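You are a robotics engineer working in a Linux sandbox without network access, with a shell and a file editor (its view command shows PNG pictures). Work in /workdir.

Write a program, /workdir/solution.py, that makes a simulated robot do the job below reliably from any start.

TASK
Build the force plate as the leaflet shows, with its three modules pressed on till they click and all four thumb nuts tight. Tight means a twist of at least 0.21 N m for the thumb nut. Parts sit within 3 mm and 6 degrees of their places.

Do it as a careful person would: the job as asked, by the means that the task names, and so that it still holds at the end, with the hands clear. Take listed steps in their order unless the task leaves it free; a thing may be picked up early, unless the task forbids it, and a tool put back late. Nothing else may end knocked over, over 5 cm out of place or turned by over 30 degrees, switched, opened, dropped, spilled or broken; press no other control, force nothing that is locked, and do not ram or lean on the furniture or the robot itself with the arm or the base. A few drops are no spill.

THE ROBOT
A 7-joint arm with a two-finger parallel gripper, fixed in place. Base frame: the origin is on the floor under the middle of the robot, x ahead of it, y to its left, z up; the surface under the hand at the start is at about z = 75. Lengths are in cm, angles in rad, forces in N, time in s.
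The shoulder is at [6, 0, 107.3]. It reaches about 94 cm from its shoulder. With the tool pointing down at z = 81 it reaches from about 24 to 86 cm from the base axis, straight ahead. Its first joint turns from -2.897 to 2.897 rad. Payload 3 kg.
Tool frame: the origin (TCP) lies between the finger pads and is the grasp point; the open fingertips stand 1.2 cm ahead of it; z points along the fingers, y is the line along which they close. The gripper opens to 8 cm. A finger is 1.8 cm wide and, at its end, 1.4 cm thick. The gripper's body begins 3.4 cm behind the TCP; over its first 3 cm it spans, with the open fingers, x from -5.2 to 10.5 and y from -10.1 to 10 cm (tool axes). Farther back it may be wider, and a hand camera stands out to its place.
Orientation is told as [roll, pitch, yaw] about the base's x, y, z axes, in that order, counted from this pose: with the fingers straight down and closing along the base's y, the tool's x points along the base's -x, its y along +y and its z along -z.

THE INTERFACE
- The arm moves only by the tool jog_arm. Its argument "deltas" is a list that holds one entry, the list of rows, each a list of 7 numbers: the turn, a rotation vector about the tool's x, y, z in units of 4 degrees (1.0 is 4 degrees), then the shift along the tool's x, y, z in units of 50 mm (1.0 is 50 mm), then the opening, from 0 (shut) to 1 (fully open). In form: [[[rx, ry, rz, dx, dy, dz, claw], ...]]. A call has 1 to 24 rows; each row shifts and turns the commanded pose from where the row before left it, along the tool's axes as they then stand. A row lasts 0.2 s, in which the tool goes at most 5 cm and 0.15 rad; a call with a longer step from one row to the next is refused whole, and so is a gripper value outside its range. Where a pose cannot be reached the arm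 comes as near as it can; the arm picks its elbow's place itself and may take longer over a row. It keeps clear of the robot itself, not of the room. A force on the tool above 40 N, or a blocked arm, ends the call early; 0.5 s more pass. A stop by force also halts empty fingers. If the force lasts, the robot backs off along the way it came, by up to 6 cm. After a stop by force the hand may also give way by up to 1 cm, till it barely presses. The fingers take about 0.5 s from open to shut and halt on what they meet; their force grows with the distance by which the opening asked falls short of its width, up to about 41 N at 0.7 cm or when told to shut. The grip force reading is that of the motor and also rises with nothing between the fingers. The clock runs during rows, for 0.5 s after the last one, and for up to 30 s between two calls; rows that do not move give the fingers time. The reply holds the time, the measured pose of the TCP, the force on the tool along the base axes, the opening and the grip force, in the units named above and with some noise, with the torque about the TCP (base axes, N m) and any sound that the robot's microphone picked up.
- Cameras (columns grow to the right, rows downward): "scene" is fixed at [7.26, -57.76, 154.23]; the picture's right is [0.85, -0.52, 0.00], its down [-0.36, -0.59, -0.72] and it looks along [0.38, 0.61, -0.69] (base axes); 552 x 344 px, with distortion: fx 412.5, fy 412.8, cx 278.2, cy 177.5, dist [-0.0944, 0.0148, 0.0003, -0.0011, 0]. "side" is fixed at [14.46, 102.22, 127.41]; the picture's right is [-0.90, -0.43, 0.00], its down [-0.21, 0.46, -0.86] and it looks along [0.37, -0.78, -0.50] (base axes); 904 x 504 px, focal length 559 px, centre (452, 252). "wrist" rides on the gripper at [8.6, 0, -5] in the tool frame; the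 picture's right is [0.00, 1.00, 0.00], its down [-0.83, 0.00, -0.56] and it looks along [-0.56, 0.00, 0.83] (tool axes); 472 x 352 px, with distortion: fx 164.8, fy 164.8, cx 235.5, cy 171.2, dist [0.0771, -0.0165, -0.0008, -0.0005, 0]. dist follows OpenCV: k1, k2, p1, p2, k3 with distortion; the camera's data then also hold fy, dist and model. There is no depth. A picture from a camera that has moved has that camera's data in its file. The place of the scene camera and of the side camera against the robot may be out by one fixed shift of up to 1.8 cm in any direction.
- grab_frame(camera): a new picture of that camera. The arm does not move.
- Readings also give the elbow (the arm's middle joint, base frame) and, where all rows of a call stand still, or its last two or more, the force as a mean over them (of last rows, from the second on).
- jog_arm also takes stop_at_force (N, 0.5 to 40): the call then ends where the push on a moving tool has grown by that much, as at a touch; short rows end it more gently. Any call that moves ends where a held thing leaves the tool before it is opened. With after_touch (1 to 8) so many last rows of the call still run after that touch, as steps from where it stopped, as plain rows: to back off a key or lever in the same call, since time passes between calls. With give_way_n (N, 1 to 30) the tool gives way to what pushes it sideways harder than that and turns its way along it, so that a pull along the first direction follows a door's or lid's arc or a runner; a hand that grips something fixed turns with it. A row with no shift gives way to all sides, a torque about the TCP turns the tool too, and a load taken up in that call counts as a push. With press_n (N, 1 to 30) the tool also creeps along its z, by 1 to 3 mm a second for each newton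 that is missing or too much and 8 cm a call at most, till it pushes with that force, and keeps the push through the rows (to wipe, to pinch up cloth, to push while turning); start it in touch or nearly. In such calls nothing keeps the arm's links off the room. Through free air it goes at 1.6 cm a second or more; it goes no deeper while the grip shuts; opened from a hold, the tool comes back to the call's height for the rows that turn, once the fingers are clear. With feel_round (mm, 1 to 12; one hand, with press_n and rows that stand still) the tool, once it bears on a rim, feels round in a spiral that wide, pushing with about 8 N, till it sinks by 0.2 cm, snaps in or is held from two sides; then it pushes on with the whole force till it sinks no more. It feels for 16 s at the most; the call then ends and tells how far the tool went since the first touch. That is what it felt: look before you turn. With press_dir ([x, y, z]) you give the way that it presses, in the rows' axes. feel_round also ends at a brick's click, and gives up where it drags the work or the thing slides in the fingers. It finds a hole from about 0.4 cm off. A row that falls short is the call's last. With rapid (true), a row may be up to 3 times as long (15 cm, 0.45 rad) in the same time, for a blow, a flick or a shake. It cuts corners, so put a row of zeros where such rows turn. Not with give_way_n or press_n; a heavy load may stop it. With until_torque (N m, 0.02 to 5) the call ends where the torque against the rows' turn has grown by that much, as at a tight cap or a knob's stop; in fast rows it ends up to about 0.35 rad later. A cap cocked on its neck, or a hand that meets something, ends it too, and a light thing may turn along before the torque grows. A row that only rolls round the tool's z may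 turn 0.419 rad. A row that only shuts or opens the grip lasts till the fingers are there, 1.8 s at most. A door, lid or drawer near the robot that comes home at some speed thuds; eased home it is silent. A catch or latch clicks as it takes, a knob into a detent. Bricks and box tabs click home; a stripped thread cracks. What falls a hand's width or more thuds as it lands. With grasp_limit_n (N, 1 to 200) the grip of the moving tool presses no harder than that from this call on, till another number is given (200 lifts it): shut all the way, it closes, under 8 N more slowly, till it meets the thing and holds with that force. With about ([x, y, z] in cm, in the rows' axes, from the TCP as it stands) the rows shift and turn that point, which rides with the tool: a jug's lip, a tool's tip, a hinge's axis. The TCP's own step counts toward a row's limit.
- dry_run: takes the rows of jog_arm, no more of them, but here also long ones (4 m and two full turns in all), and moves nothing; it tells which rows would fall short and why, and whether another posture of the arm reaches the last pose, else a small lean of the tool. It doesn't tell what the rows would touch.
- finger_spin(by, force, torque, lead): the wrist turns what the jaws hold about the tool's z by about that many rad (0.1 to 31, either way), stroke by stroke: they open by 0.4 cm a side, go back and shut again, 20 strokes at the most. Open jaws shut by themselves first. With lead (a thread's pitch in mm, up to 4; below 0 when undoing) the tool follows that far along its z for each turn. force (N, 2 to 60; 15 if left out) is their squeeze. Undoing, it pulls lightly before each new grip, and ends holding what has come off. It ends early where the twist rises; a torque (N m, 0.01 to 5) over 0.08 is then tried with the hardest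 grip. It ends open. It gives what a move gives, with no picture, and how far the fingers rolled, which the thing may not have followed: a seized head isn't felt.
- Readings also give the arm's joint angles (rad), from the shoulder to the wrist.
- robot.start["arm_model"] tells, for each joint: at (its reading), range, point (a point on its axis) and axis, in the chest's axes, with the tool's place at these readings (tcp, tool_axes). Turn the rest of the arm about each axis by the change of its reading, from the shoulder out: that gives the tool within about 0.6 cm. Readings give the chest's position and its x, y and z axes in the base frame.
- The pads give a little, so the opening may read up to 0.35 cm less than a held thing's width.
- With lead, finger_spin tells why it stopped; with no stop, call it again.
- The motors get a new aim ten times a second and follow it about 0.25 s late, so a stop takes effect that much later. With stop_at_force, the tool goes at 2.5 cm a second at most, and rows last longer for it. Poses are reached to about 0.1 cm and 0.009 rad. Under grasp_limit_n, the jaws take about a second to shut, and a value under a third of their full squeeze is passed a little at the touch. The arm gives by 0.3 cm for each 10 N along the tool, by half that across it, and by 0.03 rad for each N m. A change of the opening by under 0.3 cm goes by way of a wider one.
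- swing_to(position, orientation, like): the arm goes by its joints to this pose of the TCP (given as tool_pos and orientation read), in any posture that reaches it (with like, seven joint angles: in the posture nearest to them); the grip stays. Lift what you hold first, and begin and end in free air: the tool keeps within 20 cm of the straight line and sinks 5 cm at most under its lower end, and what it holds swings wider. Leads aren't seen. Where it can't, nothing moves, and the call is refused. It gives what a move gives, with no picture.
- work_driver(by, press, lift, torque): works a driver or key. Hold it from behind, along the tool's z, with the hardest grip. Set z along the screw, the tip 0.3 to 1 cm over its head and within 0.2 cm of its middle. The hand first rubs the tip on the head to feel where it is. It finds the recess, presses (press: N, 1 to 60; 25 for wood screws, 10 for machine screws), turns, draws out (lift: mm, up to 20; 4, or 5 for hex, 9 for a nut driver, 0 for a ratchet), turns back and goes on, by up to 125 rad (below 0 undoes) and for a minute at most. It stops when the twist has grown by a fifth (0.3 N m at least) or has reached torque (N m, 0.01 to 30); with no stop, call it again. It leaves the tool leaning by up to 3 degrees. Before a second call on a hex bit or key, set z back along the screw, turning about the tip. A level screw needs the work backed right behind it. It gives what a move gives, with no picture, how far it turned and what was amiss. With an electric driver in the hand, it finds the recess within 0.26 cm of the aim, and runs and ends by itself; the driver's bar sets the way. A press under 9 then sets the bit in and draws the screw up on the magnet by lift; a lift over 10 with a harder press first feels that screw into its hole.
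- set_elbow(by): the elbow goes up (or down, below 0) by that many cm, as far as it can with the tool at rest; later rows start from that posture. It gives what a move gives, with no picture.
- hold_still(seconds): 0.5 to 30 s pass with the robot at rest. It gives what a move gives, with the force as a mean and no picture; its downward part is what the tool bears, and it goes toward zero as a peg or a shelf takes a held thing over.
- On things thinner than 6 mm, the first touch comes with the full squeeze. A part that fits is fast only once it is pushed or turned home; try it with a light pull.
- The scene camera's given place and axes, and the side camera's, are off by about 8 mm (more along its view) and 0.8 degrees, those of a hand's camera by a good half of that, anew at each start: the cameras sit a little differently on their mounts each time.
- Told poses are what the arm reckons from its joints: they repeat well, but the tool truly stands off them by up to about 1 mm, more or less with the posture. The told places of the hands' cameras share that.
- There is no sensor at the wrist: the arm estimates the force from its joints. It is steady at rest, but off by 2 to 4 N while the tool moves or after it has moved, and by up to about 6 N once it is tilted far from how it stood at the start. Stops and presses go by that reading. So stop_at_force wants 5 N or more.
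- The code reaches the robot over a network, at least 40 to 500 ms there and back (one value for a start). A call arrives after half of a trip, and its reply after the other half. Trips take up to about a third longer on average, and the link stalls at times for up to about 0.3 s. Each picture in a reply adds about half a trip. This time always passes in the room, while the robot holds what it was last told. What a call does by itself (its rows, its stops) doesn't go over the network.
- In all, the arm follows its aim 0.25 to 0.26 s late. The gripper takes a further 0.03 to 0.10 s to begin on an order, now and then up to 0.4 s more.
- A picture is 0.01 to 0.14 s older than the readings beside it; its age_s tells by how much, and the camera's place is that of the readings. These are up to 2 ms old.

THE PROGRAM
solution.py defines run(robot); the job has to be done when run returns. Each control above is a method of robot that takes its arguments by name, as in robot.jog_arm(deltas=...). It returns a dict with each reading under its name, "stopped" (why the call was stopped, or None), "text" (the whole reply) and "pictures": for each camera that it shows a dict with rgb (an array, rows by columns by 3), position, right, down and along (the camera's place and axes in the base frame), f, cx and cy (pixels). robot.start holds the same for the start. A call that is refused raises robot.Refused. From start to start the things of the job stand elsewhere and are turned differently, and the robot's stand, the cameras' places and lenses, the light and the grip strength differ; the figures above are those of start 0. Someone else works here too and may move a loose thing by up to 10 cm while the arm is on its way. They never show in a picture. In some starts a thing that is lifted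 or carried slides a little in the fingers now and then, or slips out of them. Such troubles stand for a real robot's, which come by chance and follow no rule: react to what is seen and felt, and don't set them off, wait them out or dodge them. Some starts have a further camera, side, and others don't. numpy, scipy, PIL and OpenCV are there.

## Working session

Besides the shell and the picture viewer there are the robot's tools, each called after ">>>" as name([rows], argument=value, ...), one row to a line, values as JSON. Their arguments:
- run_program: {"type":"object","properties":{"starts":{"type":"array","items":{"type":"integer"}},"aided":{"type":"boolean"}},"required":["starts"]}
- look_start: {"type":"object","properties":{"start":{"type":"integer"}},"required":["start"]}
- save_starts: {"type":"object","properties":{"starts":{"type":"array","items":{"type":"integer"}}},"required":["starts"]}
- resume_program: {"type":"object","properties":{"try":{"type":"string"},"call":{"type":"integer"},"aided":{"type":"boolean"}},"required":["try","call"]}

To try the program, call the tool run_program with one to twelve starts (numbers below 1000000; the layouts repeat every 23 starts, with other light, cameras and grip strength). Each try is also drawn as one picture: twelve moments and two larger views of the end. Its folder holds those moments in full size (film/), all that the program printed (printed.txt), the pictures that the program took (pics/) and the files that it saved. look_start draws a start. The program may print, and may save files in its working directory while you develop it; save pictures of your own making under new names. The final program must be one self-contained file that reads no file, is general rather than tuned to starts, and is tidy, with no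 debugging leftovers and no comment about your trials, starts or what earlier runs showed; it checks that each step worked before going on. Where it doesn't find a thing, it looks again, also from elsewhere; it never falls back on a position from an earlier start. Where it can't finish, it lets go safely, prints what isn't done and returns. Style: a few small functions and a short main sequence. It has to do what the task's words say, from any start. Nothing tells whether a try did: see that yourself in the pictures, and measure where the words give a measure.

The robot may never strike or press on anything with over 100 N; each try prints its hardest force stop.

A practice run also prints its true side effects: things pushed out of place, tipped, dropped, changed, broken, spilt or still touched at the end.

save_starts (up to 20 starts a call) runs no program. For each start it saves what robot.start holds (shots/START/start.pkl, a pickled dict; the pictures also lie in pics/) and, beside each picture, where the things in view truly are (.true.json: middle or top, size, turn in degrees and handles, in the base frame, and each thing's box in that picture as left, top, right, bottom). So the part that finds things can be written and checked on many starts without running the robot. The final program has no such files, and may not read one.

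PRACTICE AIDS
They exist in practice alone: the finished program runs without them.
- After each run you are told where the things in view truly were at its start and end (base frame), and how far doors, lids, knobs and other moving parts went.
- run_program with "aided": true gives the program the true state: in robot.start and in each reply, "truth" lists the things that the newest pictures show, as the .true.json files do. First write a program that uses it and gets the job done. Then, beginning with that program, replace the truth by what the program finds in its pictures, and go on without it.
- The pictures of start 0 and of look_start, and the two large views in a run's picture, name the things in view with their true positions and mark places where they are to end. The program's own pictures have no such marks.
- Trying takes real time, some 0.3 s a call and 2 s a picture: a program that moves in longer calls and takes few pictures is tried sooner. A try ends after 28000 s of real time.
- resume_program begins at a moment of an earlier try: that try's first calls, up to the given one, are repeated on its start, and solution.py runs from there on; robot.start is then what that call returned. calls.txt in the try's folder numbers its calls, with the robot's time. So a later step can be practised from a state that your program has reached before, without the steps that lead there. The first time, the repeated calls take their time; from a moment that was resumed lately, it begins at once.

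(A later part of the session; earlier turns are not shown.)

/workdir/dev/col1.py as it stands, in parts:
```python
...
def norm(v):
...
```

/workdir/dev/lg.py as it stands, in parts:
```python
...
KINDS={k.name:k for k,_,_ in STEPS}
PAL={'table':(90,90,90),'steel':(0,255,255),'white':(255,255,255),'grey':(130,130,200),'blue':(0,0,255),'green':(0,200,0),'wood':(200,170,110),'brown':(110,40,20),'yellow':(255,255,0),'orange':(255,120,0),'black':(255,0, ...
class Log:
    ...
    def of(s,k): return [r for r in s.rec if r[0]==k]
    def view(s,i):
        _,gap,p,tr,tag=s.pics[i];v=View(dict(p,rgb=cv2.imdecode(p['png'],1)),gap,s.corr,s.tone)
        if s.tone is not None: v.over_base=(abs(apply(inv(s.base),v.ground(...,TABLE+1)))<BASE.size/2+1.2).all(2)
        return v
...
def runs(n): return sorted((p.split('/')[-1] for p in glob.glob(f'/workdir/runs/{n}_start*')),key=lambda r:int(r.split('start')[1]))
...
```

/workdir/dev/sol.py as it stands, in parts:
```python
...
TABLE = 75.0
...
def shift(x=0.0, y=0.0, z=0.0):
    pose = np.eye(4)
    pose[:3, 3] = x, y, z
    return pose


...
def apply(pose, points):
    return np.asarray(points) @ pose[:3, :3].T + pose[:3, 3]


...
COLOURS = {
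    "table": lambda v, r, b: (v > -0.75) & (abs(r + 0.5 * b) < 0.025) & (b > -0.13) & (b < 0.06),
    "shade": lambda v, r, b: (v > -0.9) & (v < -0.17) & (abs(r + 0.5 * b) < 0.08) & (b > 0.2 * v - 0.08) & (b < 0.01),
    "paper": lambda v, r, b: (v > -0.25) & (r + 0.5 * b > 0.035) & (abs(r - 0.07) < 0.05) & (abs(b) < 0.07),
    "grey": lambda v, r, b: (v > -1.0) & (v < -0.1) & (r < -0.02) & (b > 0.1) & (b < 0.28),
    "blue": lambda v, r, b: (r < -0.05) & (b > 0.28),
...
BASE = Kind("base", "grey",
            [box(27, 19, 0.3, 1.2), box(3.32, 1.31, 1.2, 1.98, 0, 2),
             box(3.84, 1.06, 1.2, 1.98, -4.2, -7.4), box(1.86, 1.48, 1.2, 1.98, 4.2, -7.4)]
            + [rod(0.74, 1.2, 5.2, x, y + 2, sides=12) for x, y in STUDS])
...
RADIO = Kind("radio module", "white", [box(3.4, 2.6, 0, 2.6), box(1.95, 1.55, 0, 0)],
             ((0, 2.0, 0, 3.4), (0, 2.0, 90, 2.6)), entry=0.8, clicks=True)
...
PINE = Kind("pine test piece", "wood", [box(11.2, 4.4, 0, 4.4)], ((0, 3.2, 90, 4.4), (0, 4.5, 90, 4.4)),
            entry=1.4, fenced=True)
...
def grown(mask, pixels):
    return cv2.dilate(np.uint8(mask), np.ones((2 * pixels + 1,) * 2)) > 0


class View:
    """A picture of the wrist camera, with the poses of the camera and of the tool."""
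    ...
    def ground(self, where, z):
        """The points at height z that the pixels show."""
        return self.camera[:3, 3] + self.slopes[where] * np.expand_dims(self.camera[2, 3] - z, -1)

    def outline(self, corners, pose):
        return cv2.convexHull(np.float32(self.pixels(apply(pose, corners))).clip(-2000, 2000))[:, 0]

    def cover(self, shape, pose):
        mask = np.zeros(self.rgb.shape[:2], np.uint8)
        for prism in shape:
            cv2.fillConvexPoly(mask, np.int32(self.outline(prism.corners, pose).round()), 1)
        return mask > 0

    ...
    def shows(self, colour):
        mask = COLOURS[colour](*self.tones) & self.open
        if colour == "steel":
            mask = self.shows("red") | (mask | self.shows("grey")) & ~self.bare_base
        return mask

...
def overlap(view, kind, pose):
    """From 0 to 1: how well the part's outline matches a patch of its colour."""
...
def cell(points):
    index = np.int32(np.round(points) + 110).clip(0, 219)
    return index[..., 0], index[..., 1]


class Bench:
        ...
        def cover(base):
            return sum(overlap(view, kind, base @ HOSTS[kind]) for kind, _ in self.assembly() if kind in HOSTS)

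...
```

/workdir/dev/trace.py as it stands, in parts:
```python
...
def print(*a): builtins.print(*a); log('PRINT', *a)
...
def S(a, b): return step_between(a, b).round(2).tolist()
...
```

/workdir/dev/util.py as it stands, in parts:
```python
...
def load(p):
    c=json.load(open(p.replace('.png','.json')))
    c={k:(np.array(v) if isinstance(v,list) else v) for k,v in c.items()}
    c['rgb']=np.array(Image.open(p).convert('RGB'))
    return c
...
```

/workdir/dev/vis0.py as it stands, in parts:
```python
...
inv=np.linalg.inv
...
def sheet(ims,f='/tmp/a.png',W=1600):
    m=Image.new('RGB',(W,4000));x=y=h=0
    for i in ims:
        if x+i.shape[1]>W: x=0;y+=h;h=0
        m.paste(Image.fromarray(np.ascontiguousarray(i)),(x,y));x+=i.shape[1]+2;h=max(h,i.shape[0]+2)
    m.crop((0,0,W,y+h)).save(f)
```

View /tmp/a.png

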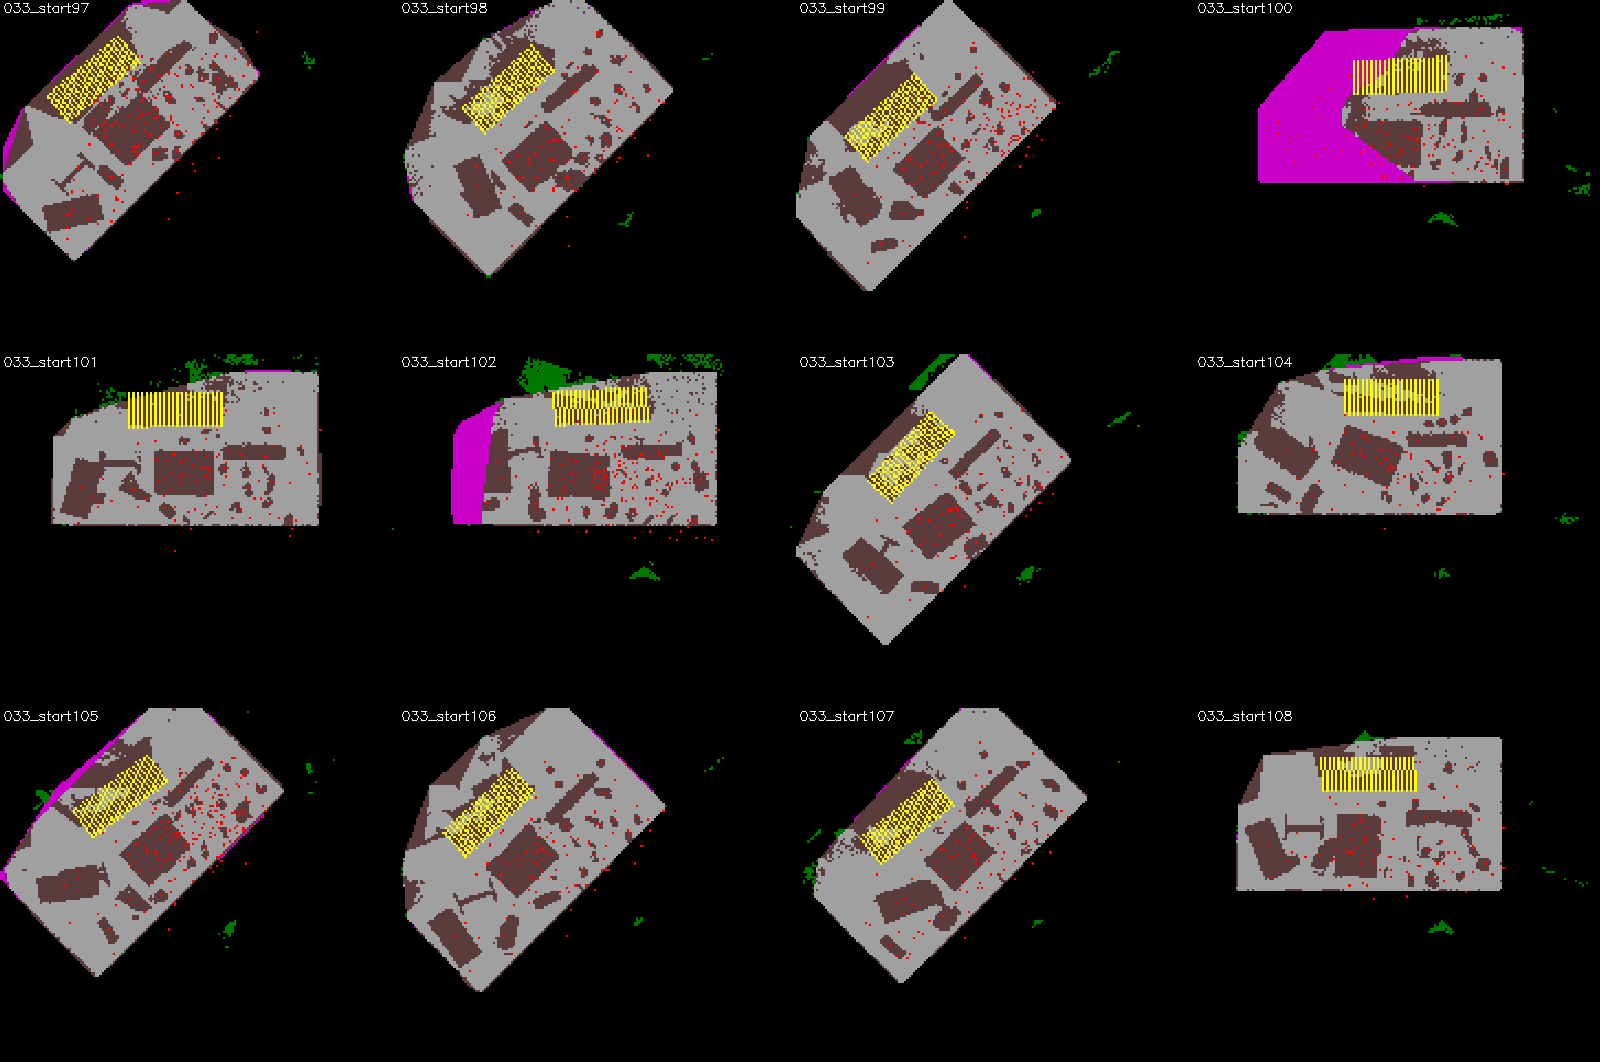

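```bash
cd /workdir/dev; cat > t61.py <<'EOF'
from lg import *
ims=[]
for a in sys.argv[1:]:
    run,i=a.split('/');v=Log(run).view(int(i));m=np.zeros(v.rgb.shape,np.uint8)
    m[v.shows('shade')]=(0,90,0);m[v.shows('paper')]=(120,60,60)
    for c in ('table','steel','grey','blue','wood','orange','yellow'): m[v.shows(c)]=PAL[c]
    ims+=[cv2.resize(x[::-1,::-1],(396,295),interpolation=cv2.INTER_AREA) for x in (np.uint8(v.rgb),m)]
sheet(ims)
EOF
python t61.py 033_start100/{0,1,2,4} 033_start97/{0,47,150,20}; sed -n 1,27p ../runs/033_start100/out.txt | grep -v dry | cut -c1-60
```

```text
 #2 7  2.2 [47.77, 4.34, 102.04] [0.002, -0.003, 0.107] F [-
 #3 PIC 0 (1.1s)
 #5 4  4.1 [43.08, 19.76, 102.03] [0.0, 0.002, 0.485] F [-0.
 #6 PIC 1 (1.8s)
 #8 9  6.8 [46.31, -11.64, 102.0] [0.002, 0.0, -0.281] F [-2
 #9 PIC 2 (1.4s)
 #11 4  8.5 [39.11, -25.93, 102.03] [0.002, 0.004, -0.665] F
 #12 PIC 3 (1.0s)
LEAFLET 41784.0 [67.18, 15.73, 75.46] [-1.3, -59.9, 3.1]
 #14 15  15.7 [46.18, 24.78, 89.88] [-0.007, -0.004, -0.92] 
 #15 PIC 4 (0.9s)
 #17 11  18.8 [46.61, 16.36, 89.93] [0.002, 0.26, 0.482] F [
 #18 PIC 5 (1.5s)
 #20 13  22.3 [42.65, 15.47, 90.04] [0.005, -0.002, 2.045] F
 #21 PIC 6 (1.0s)
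 #23 12  25.6 [43.31, 23.72, 89.97] [0.007, 0.262, -2.754] F
 #24 PIC 7 (1.7s)
LEAFLET 45290.0 [67.62, 15.68, 75.01] [-0.1, -60.1, 2.7]
SURVEY [45.2, 19.78, 75.0] [0.0, 0.0, -91.6] [-0.07  0.07  0
```

View /tmp/a.png

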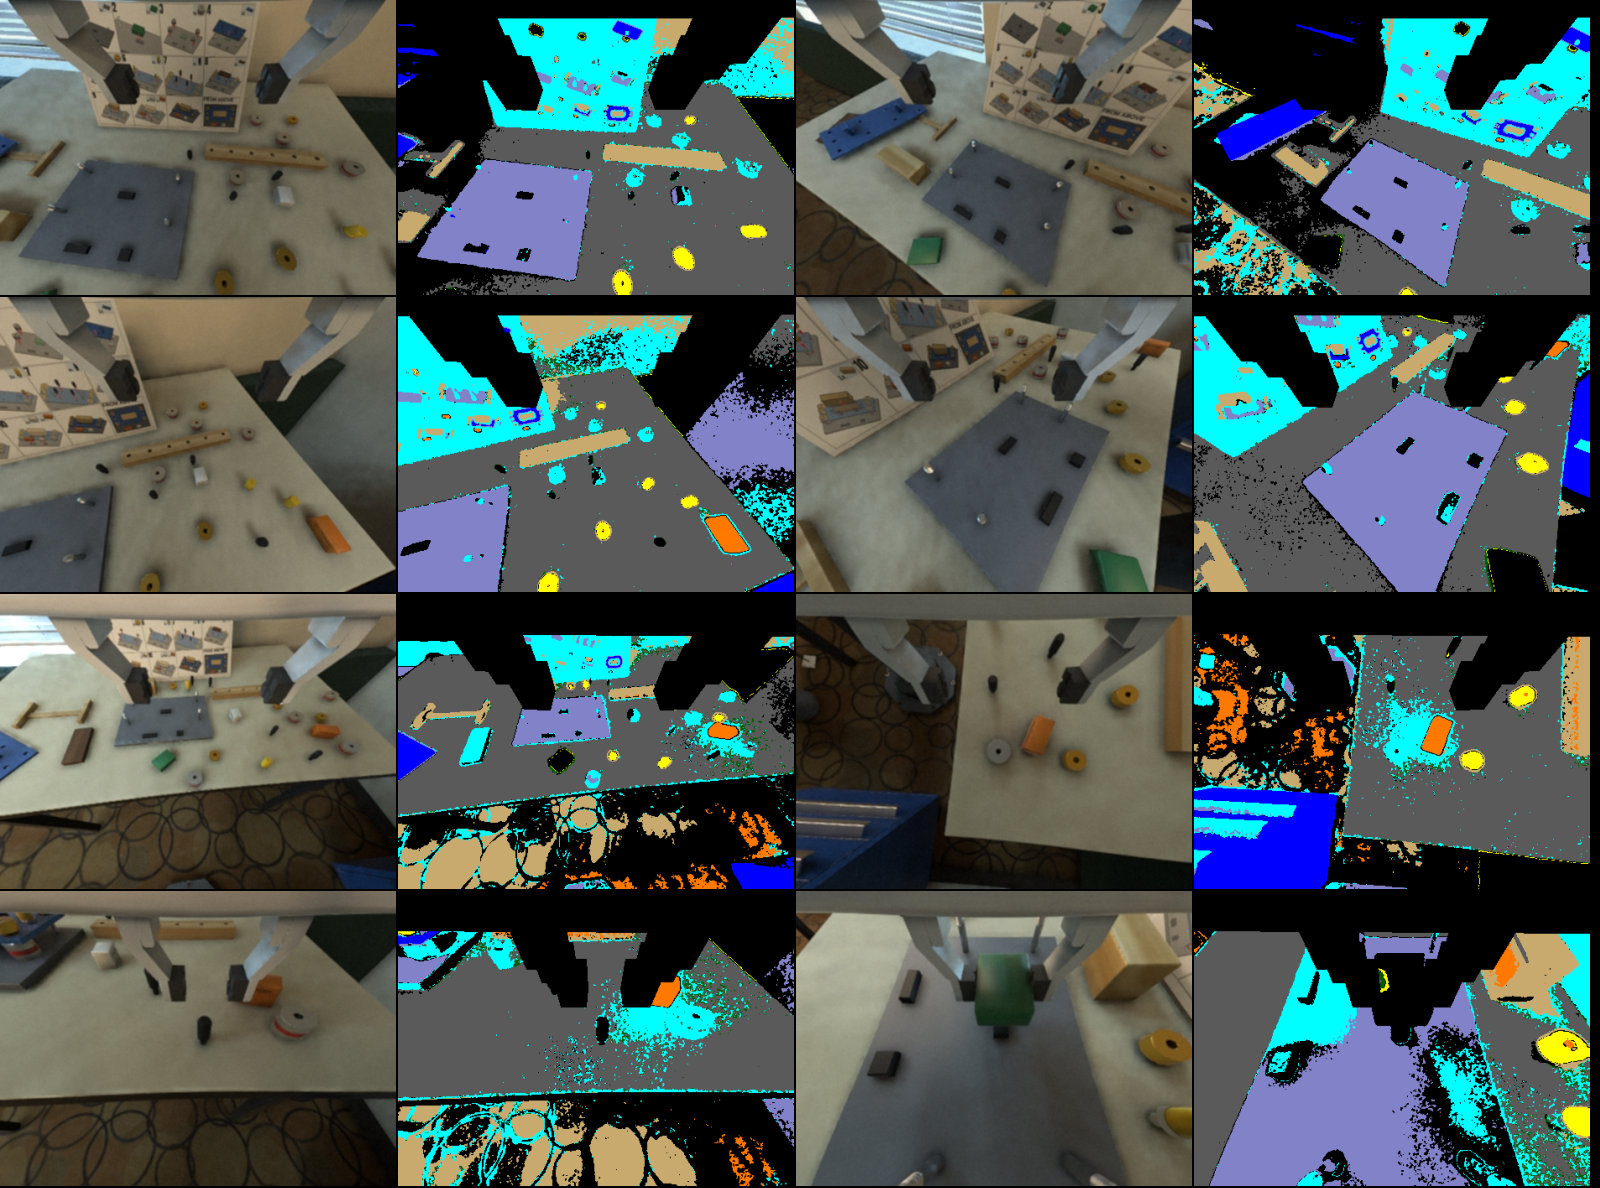

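```bash
cd /workdir/dev; cat > mkset.py <<'EOF'
from lg import *
D=[]
for run in [r for n in ('017','018','019','020','021','022','023','024','025','032','033') for r in runs(n)]:
    try:L=Log(run)
    except Exception: continue
    if L.tone is None: continue
    parts=[];fresh=False;top=[]
    for r in L.rec:
        if r[0]=='state':fresh=True
        elif r[0]=='plan' and fresh:
            fresh=False;parts.append((r[2],r[3]));S=[s for s in L.of('study') if s[1]+s[2]-1==r[1]];top.append((S[0][1] if S else r[1],[(r[2],r[3])],'top'))
    sc=[]
    for i,p in enumerate(L.pics):
        if p[4]=='scan':sc.append((i,parts,'scan'))
        elif sc:break
    if run=='033_start97': top+=[(i,[('load ring',shift(71.3,5,75))],'top') for i in (47,59,89)]
    for i,ps,tag in top+sc:
        _,gap,p,_,_=L.pics[i];D.append(dict(run=run,i=i,tag=tag,gap=gap,p=p,corr=L.corr,tone=L.tone,base=L.base,parts=ps,maps=L.of('plan')[-1][4:6] if tag=='scan' and L.of('plan') else None,leaflet=L.leaflet))
pickle.dump(D,open('/tmp/set.pkl','wb'));print(len(D),len({d['run'] for d in D}))
EOF
python mkset.py; cat > t62.py <<'EOF'
from lg import *
D=pickle.load(open('/tmp/set.pkl','rb'));rng=np.random.default_rng(0)
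ims=[np.full((520,520,3),255,np.uint8) for _ in range(6)]
for d in D:
    if d['tag']=='top' and d['parts'][0][0] not in('load ring','radio module'):continue
    v=View(dict(d['p'],rgb=cv2.imdecode(d['p']['png'],1)),d['gap'],d['corr'],d['tone'])
    log=np.log(cv2.GaussianBlur(v.rgb,(0,0),2)+8);tone=log@np.float32([[0,1,0],[1,-1,-1],[0,0,1]])-d['tone']
    def plot(m,c,n,k=0,tone=tone):
        t=tone[m&v.open]
        if len(t)<50:return
        for vv,r,b in t[rng.integers(len(t),size=n)]:
            cv2.circle(ims[k],(int(260+b*650),int(200-vv*250)),0,c);cv2.circle(ims[k+3],(int(260+b*650),int(260-r*1300)),0,c)
    if d['tag']=='scan' and d['maps']:
        g=v.ground(...,TABLE);near=norm(v.slopes,axis=2)<2.2
        ok=(cv2.erode(d['maps'][1],np.ones((7,7)))[cell(g)]>0)&near&~grown(v.cover(BASE.shape,d['base']),6)&(norm(g[...,:2],axis=2)<90)
        lf=np.zeros(ok.shape,np.uint8);cv2.fillConvexPoly(lf,np.int32(v.outline(d['leaflet'],np.eye(4))),1);ok&=~grown(lf,8)
        for n,T in d['parts']: ok&=~grown(v.cover(KINDS[n].shape,T),5)
        ok&=cv2.morphologyEx(log,cv2.MORPH_GRADIENT,np.ones((19,19))).max(2)<0.12
        plot(ok,(0,0,0),30);b=(cv2.erode(np.uint8(v.cover(BASE.shape[:1],d['base'])),np.ones((9,9)))>0)&near;plot(b,(0,0,255),15)
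        for n,T in d['parts']:
            if n.startswith('pine'): plot((cv2.erode(np.uint8(v.cover(PINE.shape,T)),np.ones((7,7)))>0)&near,(255,120,0),15)
    elif d['tag']=='top':
        n,T=d['parts'][0];k=KINDS[n];plot(cv2.erode(np.uint8(v.cover(k.shape[:1],T)),np.ones((5,5)))>0,(200,0,0),80,1+(k is RADIO),np.dstack(v.tones))
for k,im in enumerate(ims):
    for x in np.arange(-.3,.31,.1): cv2.line(im,(int(260+x*650),0),(int(260+x*650),520),(0,200,0) if abs(x)<.01 else (220,220,220))
    for y in np.arange(-1.2,.9,.2) if k<3 else np.arange(-.2,.2,.05): yy=int(200-y*250) if k<3 else int(260-y*1300);cv2.line(im,(0,yy),(520,yy),(0,200,0) if abs(y)<.01 else (220,220,220))
sheet(ims)
EOF
python t62.py
```

```text
2191 76
```

View /tmp/a.png

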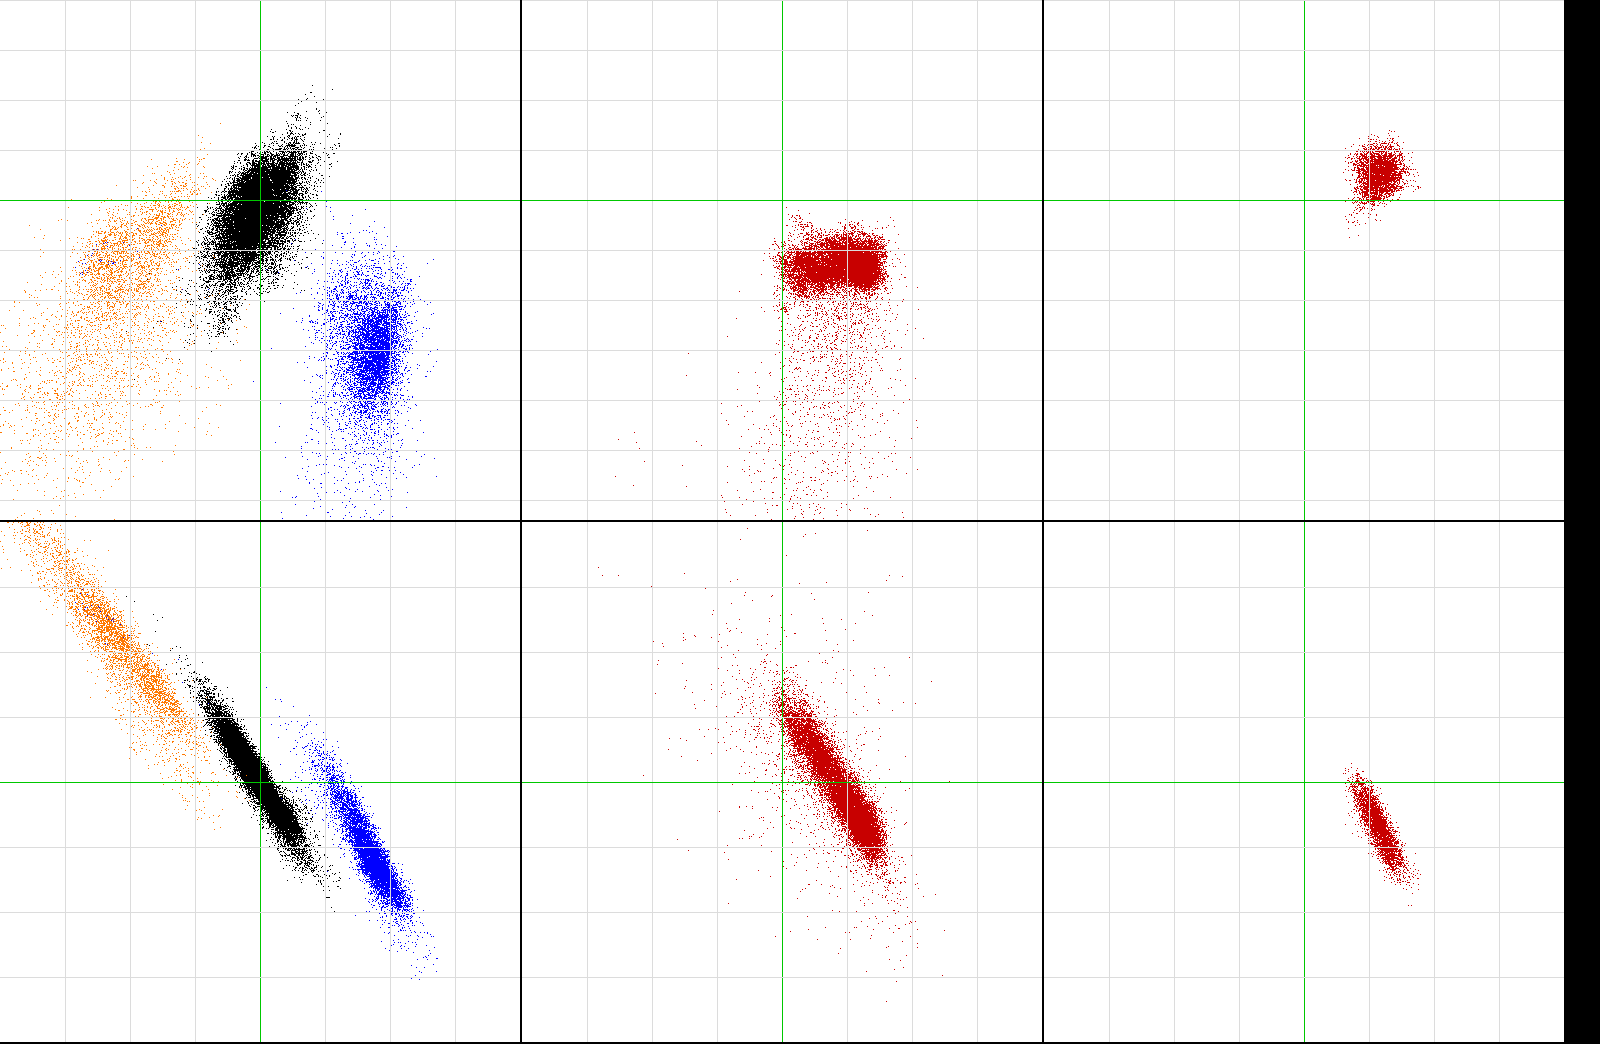

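```bash
cd /workdir/dev; cat > t63.py <<'EOF'
from lg import *
import sol,collections
var=sys.argv[1]
D=pickle.load(open('/tmp/set.pkl','rb'))
def mk(passes):
    def tones(self):
        log = np.log(cv2.GaussianBlur(self.rgb, (0, 0), 0.7) + 8)
        tone = log @ np.float32([[0, 1, 0], [1, -1, -1], [0, 0, 1]])
        plain = cv2.morphologyEx(log, cv2.MORPH_GRADIENT, np.ones((5, 5))).max(2) < 0.08
        plain &= self.open & (norm(self.slopes, axis=2) < 2.2)
        table=self.table_tone
        for k,(tol,span) in enumerate(passes):
            v,r,b=cv2.split(np.float32(tone-table))
            weight=plain&(abs(v-4*b*(k==0))<tol[0])&(abs(r+.75*b)<tol[1])&(abs(b)<tol[2])
            usual = table if k>1 else np.median(tone[weight], axis=0) if weight.sum() > 500 else self.table_tone
            sums = cv2.blur(cv2.blur(np.dstack([tone, weight]) * weight[..., None], (span,span)), (span,span))
            e=.01 if k<2 else .05
            table = (sums[..., :3] + e * usual) / (sums[..., 3:] + e)
        return cv2.split(np.float32(tone - table))
    c=cached_property(tones);c.__set_name__(View,'tones');View.tones=c
if var[0]!='0':
    mk({'1':[((.45,.025,.13),71),((.15,.02,.04),71)],'2':[((.45,.03,.13),71),((.15,.025,.04),71),((.15,.03,.04),25)]}[var[0]])
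if 't' in var: COLOURS['table']=lambda v,r,b:(v>-.75)&(abs(r+.7*b)<.025)&(b>-.13)&(b<.06)
if 's' in var: COLOURS['steel']=lambda v,r,b:(v>-1.2)&(r+.7*b>.028+.04*v.clip(-.1,0)+.004)&(r>-.045)&(b>-.15)
if 'S' in var: COLOURS['steel']=lambda v,r,b:(v>-1.2)&(r+.7*b>.04+.075*v.clip(-.2,0))&(r>-.045)&(b>-.15)
R=collections.defaultdict(list);best=collections.defaultdict(list)
for n,d in enumerate(D):
    if d['tag']=='scan' and d['run'][:3] not in('033','032','025'):continue
    v=View(dict(d['p'],rgb=cv2.imdecode(d['p']['png'],1)),d['gap'],d['corr'],d['tone']);v.over_base=(abs(apply(inv(d['base']),v.ground(...,TABLE+1)))<BASE.size/2+1.2).all(2)
    for j,(name,T) in enumerate(d['parts']):
        if d['tag']=='top': R[name].append((round(float(overlap(v,KINDS[name],T)),2),d['run'].replace('_start','/')+'/%d'%d['i']))
        elif norm((T-v.camera)[:2,3])<32: best[name,d['run'],j].append(overlap(v,KINDS[name],T))
print('VAR',var)
for k,v in R.items():
    v.sort();b=[sorted(x)[-2:][0] for kk,x in best.items() if kk[0]==k and max(x)>.15]
    print(k[:9],len(v),np.percentile([a for a,_ in v],[2,10,50]).round(2),'scan',len(b),np.percentile(b,[3,10,50]).round(2),' '.join('%s:%s'%a for a in v[:4]))
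EOF
python t63.py 0 > /tmp/1.txt & python t63.py 1ts > /tmp/2.txt; wait; python t63.py 2ts > /tmp/3.txt & python t63.py 2tS > /tmp/4.txt; wait; cat /tmp/[1234].txt
```

```text
VAR 0
amplifier 63 [0.93 0.94 0.95] scan 35 [0.78 0.83 0.89] 0.92:033/101/24 0.93:023/52/22 0.93:032/88/23 0.93:033/98/24
load ring 252 [0.64 0.75 0.86] scan 139 [0.52 0.73 0.82] 0.46:033/97/59 0.47:025/77/97 0.54:033/97/47 0.61:032/90/38
deck plat 61 [0.94 0.95 0.97] scan 36 [0.75 0.89 0.97] 0.94:032/86/49 0.94:032/87/51 0.95:019/20/52 0.95:019/49/53
thumb nut 233 [0.7  0.73 0.78] scan 134 [0.7  0.73 0.78] 0.52:025/78/154 0.67:023/61/55 0.67:033/108/48 0.68:033/107/46
vibration 115 [0.8  0.83 0.87] scan 66 [0.74 0.81 0.88] 0.68:033/105/145 0.76:025/31/151 0.8:023/54/88 0.8:025/76/183
fence peg 230 [0.61 0.66 0.72] scan 128 [0.43 0.63 0.7 ] 0.59:025/81/126 0.6:019/21/111 0.6:023/70/130 0.6:025/83/125
backing b 58 [0.9  0.91 0.92] scan 34 [0.35 0.37 0.87] 0.89:023/61/97 0.9:019/11/114 0.9:019/21/235 0.9:023/52/101
pine test 58 [0.85 0.86 0.93] scan 35 [0.74 0.82 0.92] 0.82:033/97/165 0.85:025/29/217 0.86:019/49/225 0.86:023/51/118
battery m 58 [0.83 0.87 0.89] scan 35 [0.46 0.61 0.83] 0.49:033/97/196 0.83:033/108/100 0.84:019/21/245 0.86:019/48/149
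radio mod 58 [0.92 0.93 0.94] scan 35 [0.54 0.63 0.7 ] 0.9:019/48/155 0.92:019/14/134 0.92:019/49/235 0.92:025/79/314
VAR 1ts
amplifier 63 [0.93 0.94 0.95] scan 35 [0.78 0.83 0.89] 0.92:033/101/24 0.93:023/52/22 0.93:032/88/23 0.93:033/98/24
load ring 252 [0.74 0.81 0.88] scan 139 [0.53 0.72 0.84] 0.52:025/77/97 0.66:033/97/59 0.68:025/78/83 0.7:033/97/47
deck plat 61 [0.94 0.95 0.97] scan 36 [0.86 0.91 0.97] 0.94:032/86/49 0.94:032/87/51 0.95:019/20/52 0.95:019/49/53
thumb nut 233 [0.7  0.74 0.79] scan 134 [0.7  0.73 0.78] 0.63:025/78/154 0.67:023/61/55 0.68:033/107/46 0.68:033/108/48
vibration 115 [0.75 0.82 0.87] scan 66 [0.75 0.81 0.88] 0.67:032/90/89 0.74:032/93/169 0.75:032/95/111 0.75:033/105/145
fence peg 230 [0.61 0.65 0.72] scan 128 [0.43 0.63 0.7 ] 0.58:025/83/125 0.59:025/81/126 0.6:019/21/111 0.6:023/70/130
backing b 58 [0.9  0.9  0.92] scan 34 [0.35 0.37 0.88] 0.89:023/61/97 0.9:019/11/114 0.9:019/21/235 0.9:023/52/101
pine test 58 [0.86 0.87 0.93] scan 35 [0.77 0.83 0.92] 0.85:025/29/217 0.86:019/49/225 0.86:023/51/118 0.86:023/52/105
battery m 58 [0.84 0.87 0.89] scan 35 [0.46 0.71 0.83] 0.57:033/97/196 0.84:019/21/245 0.86:019/48/149 0.86:032/88/181
radio mod 58 [0.92 0.93 0.94] scan 35 [0.54 0.63 0.7 ] 0.91:019/48/155 0.92:019/14/134 0.92:019/49/235 0.92:025/79/314
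VAR 2ts
amplifier 63 [0.93 0.94 0.95] scan 35 [0.79 0.83 0.89] 0.92:033/101/24 0.93:022/65/21 0.93:023/52/22 0.93:032/88/23
load ring 252 [0.71 0.82 0.88] scan 139 [0.53 0.7  0.83] 0.56:025/77/97 0.67:025/78/83 0.69:033/97/59 0.7:032/94/45
deck plat 61 [0.94 0.95 0.97] scan 36 [0.86 0.91 0.97] 0.94:019/49/53 0.94:032/86/49 0.94:032/87/51 0.95:019/20/52
thumb nut 233 [0.7  0.73 0.78] scan 134 [0.69 0.73 0.78] 0.63:025/78/154 0.67:023/61/55 0.67:033/108/48 0.68:033/107/46
vibration 115 [0.76 0.83 0.87] scan 66 [0.74 0.81 0.89] 0.74:032/90/89 0.74:032/93/169 0.76:033/105/145 0.77:025/76/183
fence peg 230 [0.61 0.64 0.71] scan 128 [0.43 0.63 0.7 ] 0.59:023/70/130 0.59:025/81/126 0.6:019/21/111 0.6:023/70/126
backing b 58 [0.9  0.9  0.92] scan 34 [0.35 0.37 0.88] 0.9:019/11/114 0.9:019/21/235 0.9:023/52/101 0.9:023/61/97
pine test 58 [0.85 0.87 0.93] scan 35 [0.77 0.83 0.92] 0.85:023/52/105 0.85:025/29/217 0.86:019/49/225 0.86:023/51/118
battery m 58 [0.85 0.87 0.89] scan 35 [0.46 0.72 0.83] 0.58:033/97/196 0.85:019/21/245 0.85:032/88/181 0.86:019/48/149
radio mod 58 [0.92 0.93 0.95] scan 35 [0.55 0.64 0.71] 0.91:019/48/155 0.92:025/79/314 0.92:032/93/242 0.93:019/14/134
VAR 2tS
amplifier 63 [0.93 0.94 0.95] scan 35 [0.79 0.83 0.89] 0.92:033/101/24 0.93:022/65/21 0.93:023/52/22 0.93:032/88/23
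load ring 252 [0.75 0.81 0.88] scan 139 [0.54 0.72 0.84] 0.56:025/77/97 0.65:033/97/59 0.68:025/78/83 0.7:032/94/45
deck plat 61 [0.94 0.95 0.97] scan 36 [0.86 0.91 0.97] 0.94:019/49/53 0.94:032/86/49 0.94:032/87/51 0.95:019/20/52
thumb nut 233 [0.7  0.73 0.78] scan 134 [0.69 0.73 0.78] 0.63:025/78/154 0.67:023/61/55 0.67:033/108/48 0.68:033/107/46
vibration 115 [0.76 0.83 0.87] scan 66 [0.74 0.81 0.89] 0.74:032/90/89 0.74:032/93/169 0.76:033/105/145 0.77:025/76/183
fence peg 230 [0.61 0.64 0.71] scan 128 [0.43 0.63 0.7 ] 0.59:023/70/130 0.59:025/81/126 0.6:019/21/111 0.6:023/70/126
backing b 58 [0.9  0.9  0.92] scan 34 [0.35 0.37 0.88] 0.9:019/11/114 0.9:019/21/235 0.9:023/52/101 0.9:023/61/97
pine test 58 [0.85 0.87 0.93] scan 35 [0.77 0.83 0.92] 0.85:023/52/105 0.85:025/29/217 0.86:019/49/225 0.86:023/51/118
battery m 58 [0.85 0.87 0.89] scan 35 [0.46 0.72 0.83] 0.58:033/97/196 0.85:019/21/245 0.85:032/88/181 0.86:019/48/149
radio mod 58 [0.92 0.93 0.95] scan 35 [0.55 0.64 0.71] 0.91:019/48/155 0.92:025/79/314 0.92:032/93/242 0.93:019/14/134
```

```bash
cd /workdir; wc -l src/*.py; grep -n "COLOURS" -A22 src/p1.py | sed -n 1,110p
```

```text
  620 src/p1.py
  296 src/p2.py
  427 src/p3.py
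  280 src/p4.py
 1623 total
121:COLOURS = {
122-    "table": lambda v, r, b: (v > -0.75) & (abs(r + 0.5 * b) < 0.025) & (b > -0.13) & (b < 0.06),
123-    "shade": lambda v, r, b: (v > -0.9) & (v < -0.17) & (abs(r + 0.5 * b) < 0.08) & (b > 0.2 * v - 0.08) & (b < 0.01),
124-    "paper": lambda v, r, b: (v > -0.25) & (r + 0.5 * b > 0.035) & (abs(r - 0.07) < 0.05) & (abs(b) < 0.07),
125-    "grey": lambda v, r, b: (v > -1.0) & (v < -0.1) & (r < -0.02) & (b > 0.1) & (b < 0.28),
126-    "blue": lambda v, r, b: (r < -0.05) & (b > 0.28),
127-    "green": lambda v, r, b: (v > -1.2) & (r < -0.2) & (b < 0.1),
128-    "orange": lambda v, r, b: (r + 0.2 * b > 0.19) & (b < -0.3),
129-    "yellow": lambda v, r, b: (r + 0.2 * b < 0.19) & (r > -0.1) & (r + 0.55 * b < -0.09),
130-    "wood": lambda v, r, b: (v > -1.1) & (abs(r + 0.55 * b) < 0.075) & (b < -0.11) & (b > -0.5),
131-    "brown": lambda v, r, b: (v < -0.4) & (r > 0.1) & (r + 0.55 * b > 0.075) & (b > -0.35),
132-    "black": lambda v, r, b: ((v < -0.85) & (abs(r) < 0.14) & (abs(b - 0.05) < 0.22)
133-                              & ((b > 0.02) | (v < 0.62 * cv2.erode(v, np.ones((15, 15)))))),
134-    "white": lambda v, r, b: (v > -0.3) & (b + 0.6 * r > 0.042) & (abs(r) < 0.12) & (b > 0),
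135-    "red": lambda v, r, b: (r > 0.4) & (b > -0.35),
136-    "steel": lambda v, r, b: (v > -1.2) & (r + 0.6 * b > 0.025) & (r > -0.045) & (b > -0.15),
137-}
138-# How tall a thing of each colour stands on the table.
139-HEIGHTS = {"steel": 2.2, "white": 2.6, "grey": 1.2, "brown": 1.2, "green": 1.8, "wood": 2.6,
140-           "yellow": 3.0, "orange": 3.0, "black": 3.7, "blue": 4.0, "table": 0.0, "shade": 0.0}
141-
142-STUDS = list(product((-10.5, 10.5), (-4.2, 4.2)))
143-SENSOR_HOLES = [(-10.5, 0.0), (10.5, 0.0)]
--
333:        mask = COLOURS[colour](*self.tones) & self.open
334-        if colour == "steel":
335-            mask = self.shows("red") | (mask | self.shows("grey")) & ~self.bare_base
336-        return mask
337-
338-    @cached_property
339-    def bare_base(self):
340-        """Where the base shows. Steel is brighter than it, or less blue."""
341-        plate = self.shows("grey") & self.over_base
342-        if not plate.any():
343-            return plate
344-        v, r, b = (tone - np.median(tone[plate]) for tone in self.tones)
345-        return self.over_base & (v > -0.5) & (v < 0.23) & (abs(r) < 0.1) & (b > np.minimum(0.15 * v, 0) - 0.06)
346-
347-    def label(self, colour):
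348-        """Per pixel: 0 hidden, 1 something else, 2 a surface that parts lie on, 3 this colour."""
349-        if colour not in self.labels:
350-            own = cv2.medianBlur(np.uint8(self.shows(colour)), 3)
351-            backdrop = self.shows("table") | self.shows("grey") | self.shows("blue") | self.bare_base
352-            self.labels[colour] = np.uint8(np.where(own, 3, 1 + backdrop) * self.open)
353-        return self.labels[colour]
354-
355-
```

```bash
cd /workdir; cat dev/t63.py; cat dev/build.sh; cat dev/ed.py
```

```text
from lg import *
import sol,collections
var=sys.argv[1]
D=pickle.load(open('/tmp/set.pkl','rb'))
def mk(passes):
    def tones(self):
        log = np.log(cv2.GaussianBlur(self.rgb, (0, 0), 0.7) + 8)
        tone = log @ np.float32([[0, 1, 0], [1, -1, -1], [0, 0, 1]])
        plain = cv2.morphologyEx(log, cv2.MORPH_GRADIENT, np.ones((5, 5))).max(2) < 0.08
        plain &= self.open & (norm(self.slopes, axis=2) < 2.2)
        table=self.table_tone
        for k,(tol,span) in enumerate(passes):
            v,r,b=cv2.split(np.float32(tone-table))
            weight=plain&(abs(v-4*b*(k==0))<tol[0])&(abs(r+.75*b)<tol[1])&(abs(b)<tol[2])
            usual = table if k>1 else np.median(tone[weight], axis=0) if weight.sum() > 500 else self.table_tone
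            sums = cv2.blur(cv2.blur(np.dstack([tone, weight]) * weight[..., None], (span,span)), (span,span))
            e=.01 if k<2 else .05
            table = (sums[..., :3] + e * usual) / (sums[..., 3:] + e)
        return cv2.split(np.float32(tone - table))
    c=cached_property(tones);c.__set_name__(View,'tones');View.tones=c
if var[0]!='0':
    mk({'1':[((.45,.025,.13),71),((.15,.02,.04),71)],'2':[((.45,.03,.13),71),((.15,.025,.04),71),((.15,.03,.04),25)]}[var[0]])
if 't' in var: COLOURS['table']=lambda v,r,b:(v>-.75)&(abs(r+.7*b)<.025)&(b>-.13)&(b<.06)
if 's' in var: COLOURS['steel']=lambda v,r,b:(v>-1.2)&(r+.7*b>.028+.04*v.clip(-.1,0)+.004)&(r>-.045)&(b>-.15)
if 'S' in var: COLOURS['steel']=lambda v,r,b:(v>-1.2)&(r+.7*b>.04+.075*v.clip(-.2,0))&(r>-.045)&(b>-.15)
R=collections.defaultdict(list);best=collections.defaultdict(list)
for n,d in enumerate(D):
    if d['tag']=='scan' and d['run'][:3] not in('033','032','025'):continue
    v=View(dict(d['p'],rgb=cv2.imdecode(d['p']['png'],1)),d['gap'],d['corr'],d['tone']);v.over_base=(abs(apply(inv(d['base']),v.ground(...,TABLE+1)))<BASE.size/2+1.2).all(2)
    for j,(name,T) in enumerate(d['parts']):
        if d['tag']=='top': R[name].append((round(float(overlap(v,KINDS[name],T)),2),d['run'].replace('_start','/')+'/%d'%d['i']))
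        elif norm((T-v.camera)[:2,3])<32: best[name,d['run'],j].append(overlap(v,KINDS[name],T))
print('VAR',var)
for k,v in R.items():
    v.sort();b=[sorted(x)[-2:][0] for kk,x in best.items() if kk[0]==k and max(x)>.15]
    print(k[:9],len(v),np.percentile([a for a,_ in v],[2,10,50]).round(2),'scan',len(b),np.percentile(b,[3,10,50]).round(2),' '.join('%s:%s'%a for a in v[:4]))
cd /workdir; cat src/p1.py src/p2.py src/p3.py > solution.py; [ -f src/p4.py ] && cat src/p4.py >> solution.py; cp solution.py dev/sol.py
for p in "$@"; do cat dev/$p.py >> solution.py; done; python -c "import solution" && wc -l dev/sol.py; rm -rf __pycache__
class Ed:
    def __init__(s,p): s.p='/workdir/src/%s.py'%p if '/' not in p else p;s.s=open(s.p).read()
    def __enter__(s): return s
    def __exit__(s,*a):
        if a[0] is None: open(s.p,'w').write(s.s)
    def __call__(s,a,b):
        assert s.s.count(a)==1,(s.s.count(a),a)
        s.s=s.s.replace(a,b)
    def span(s,a,b,new):
        assert s.s.count(a)==1,(s.s.count(a),a)
        i=s.s.index(a);j=s.s.index(b,i+1) if b else len(s.s);s.s=s.s[:i]+new+s.s[j:]
```

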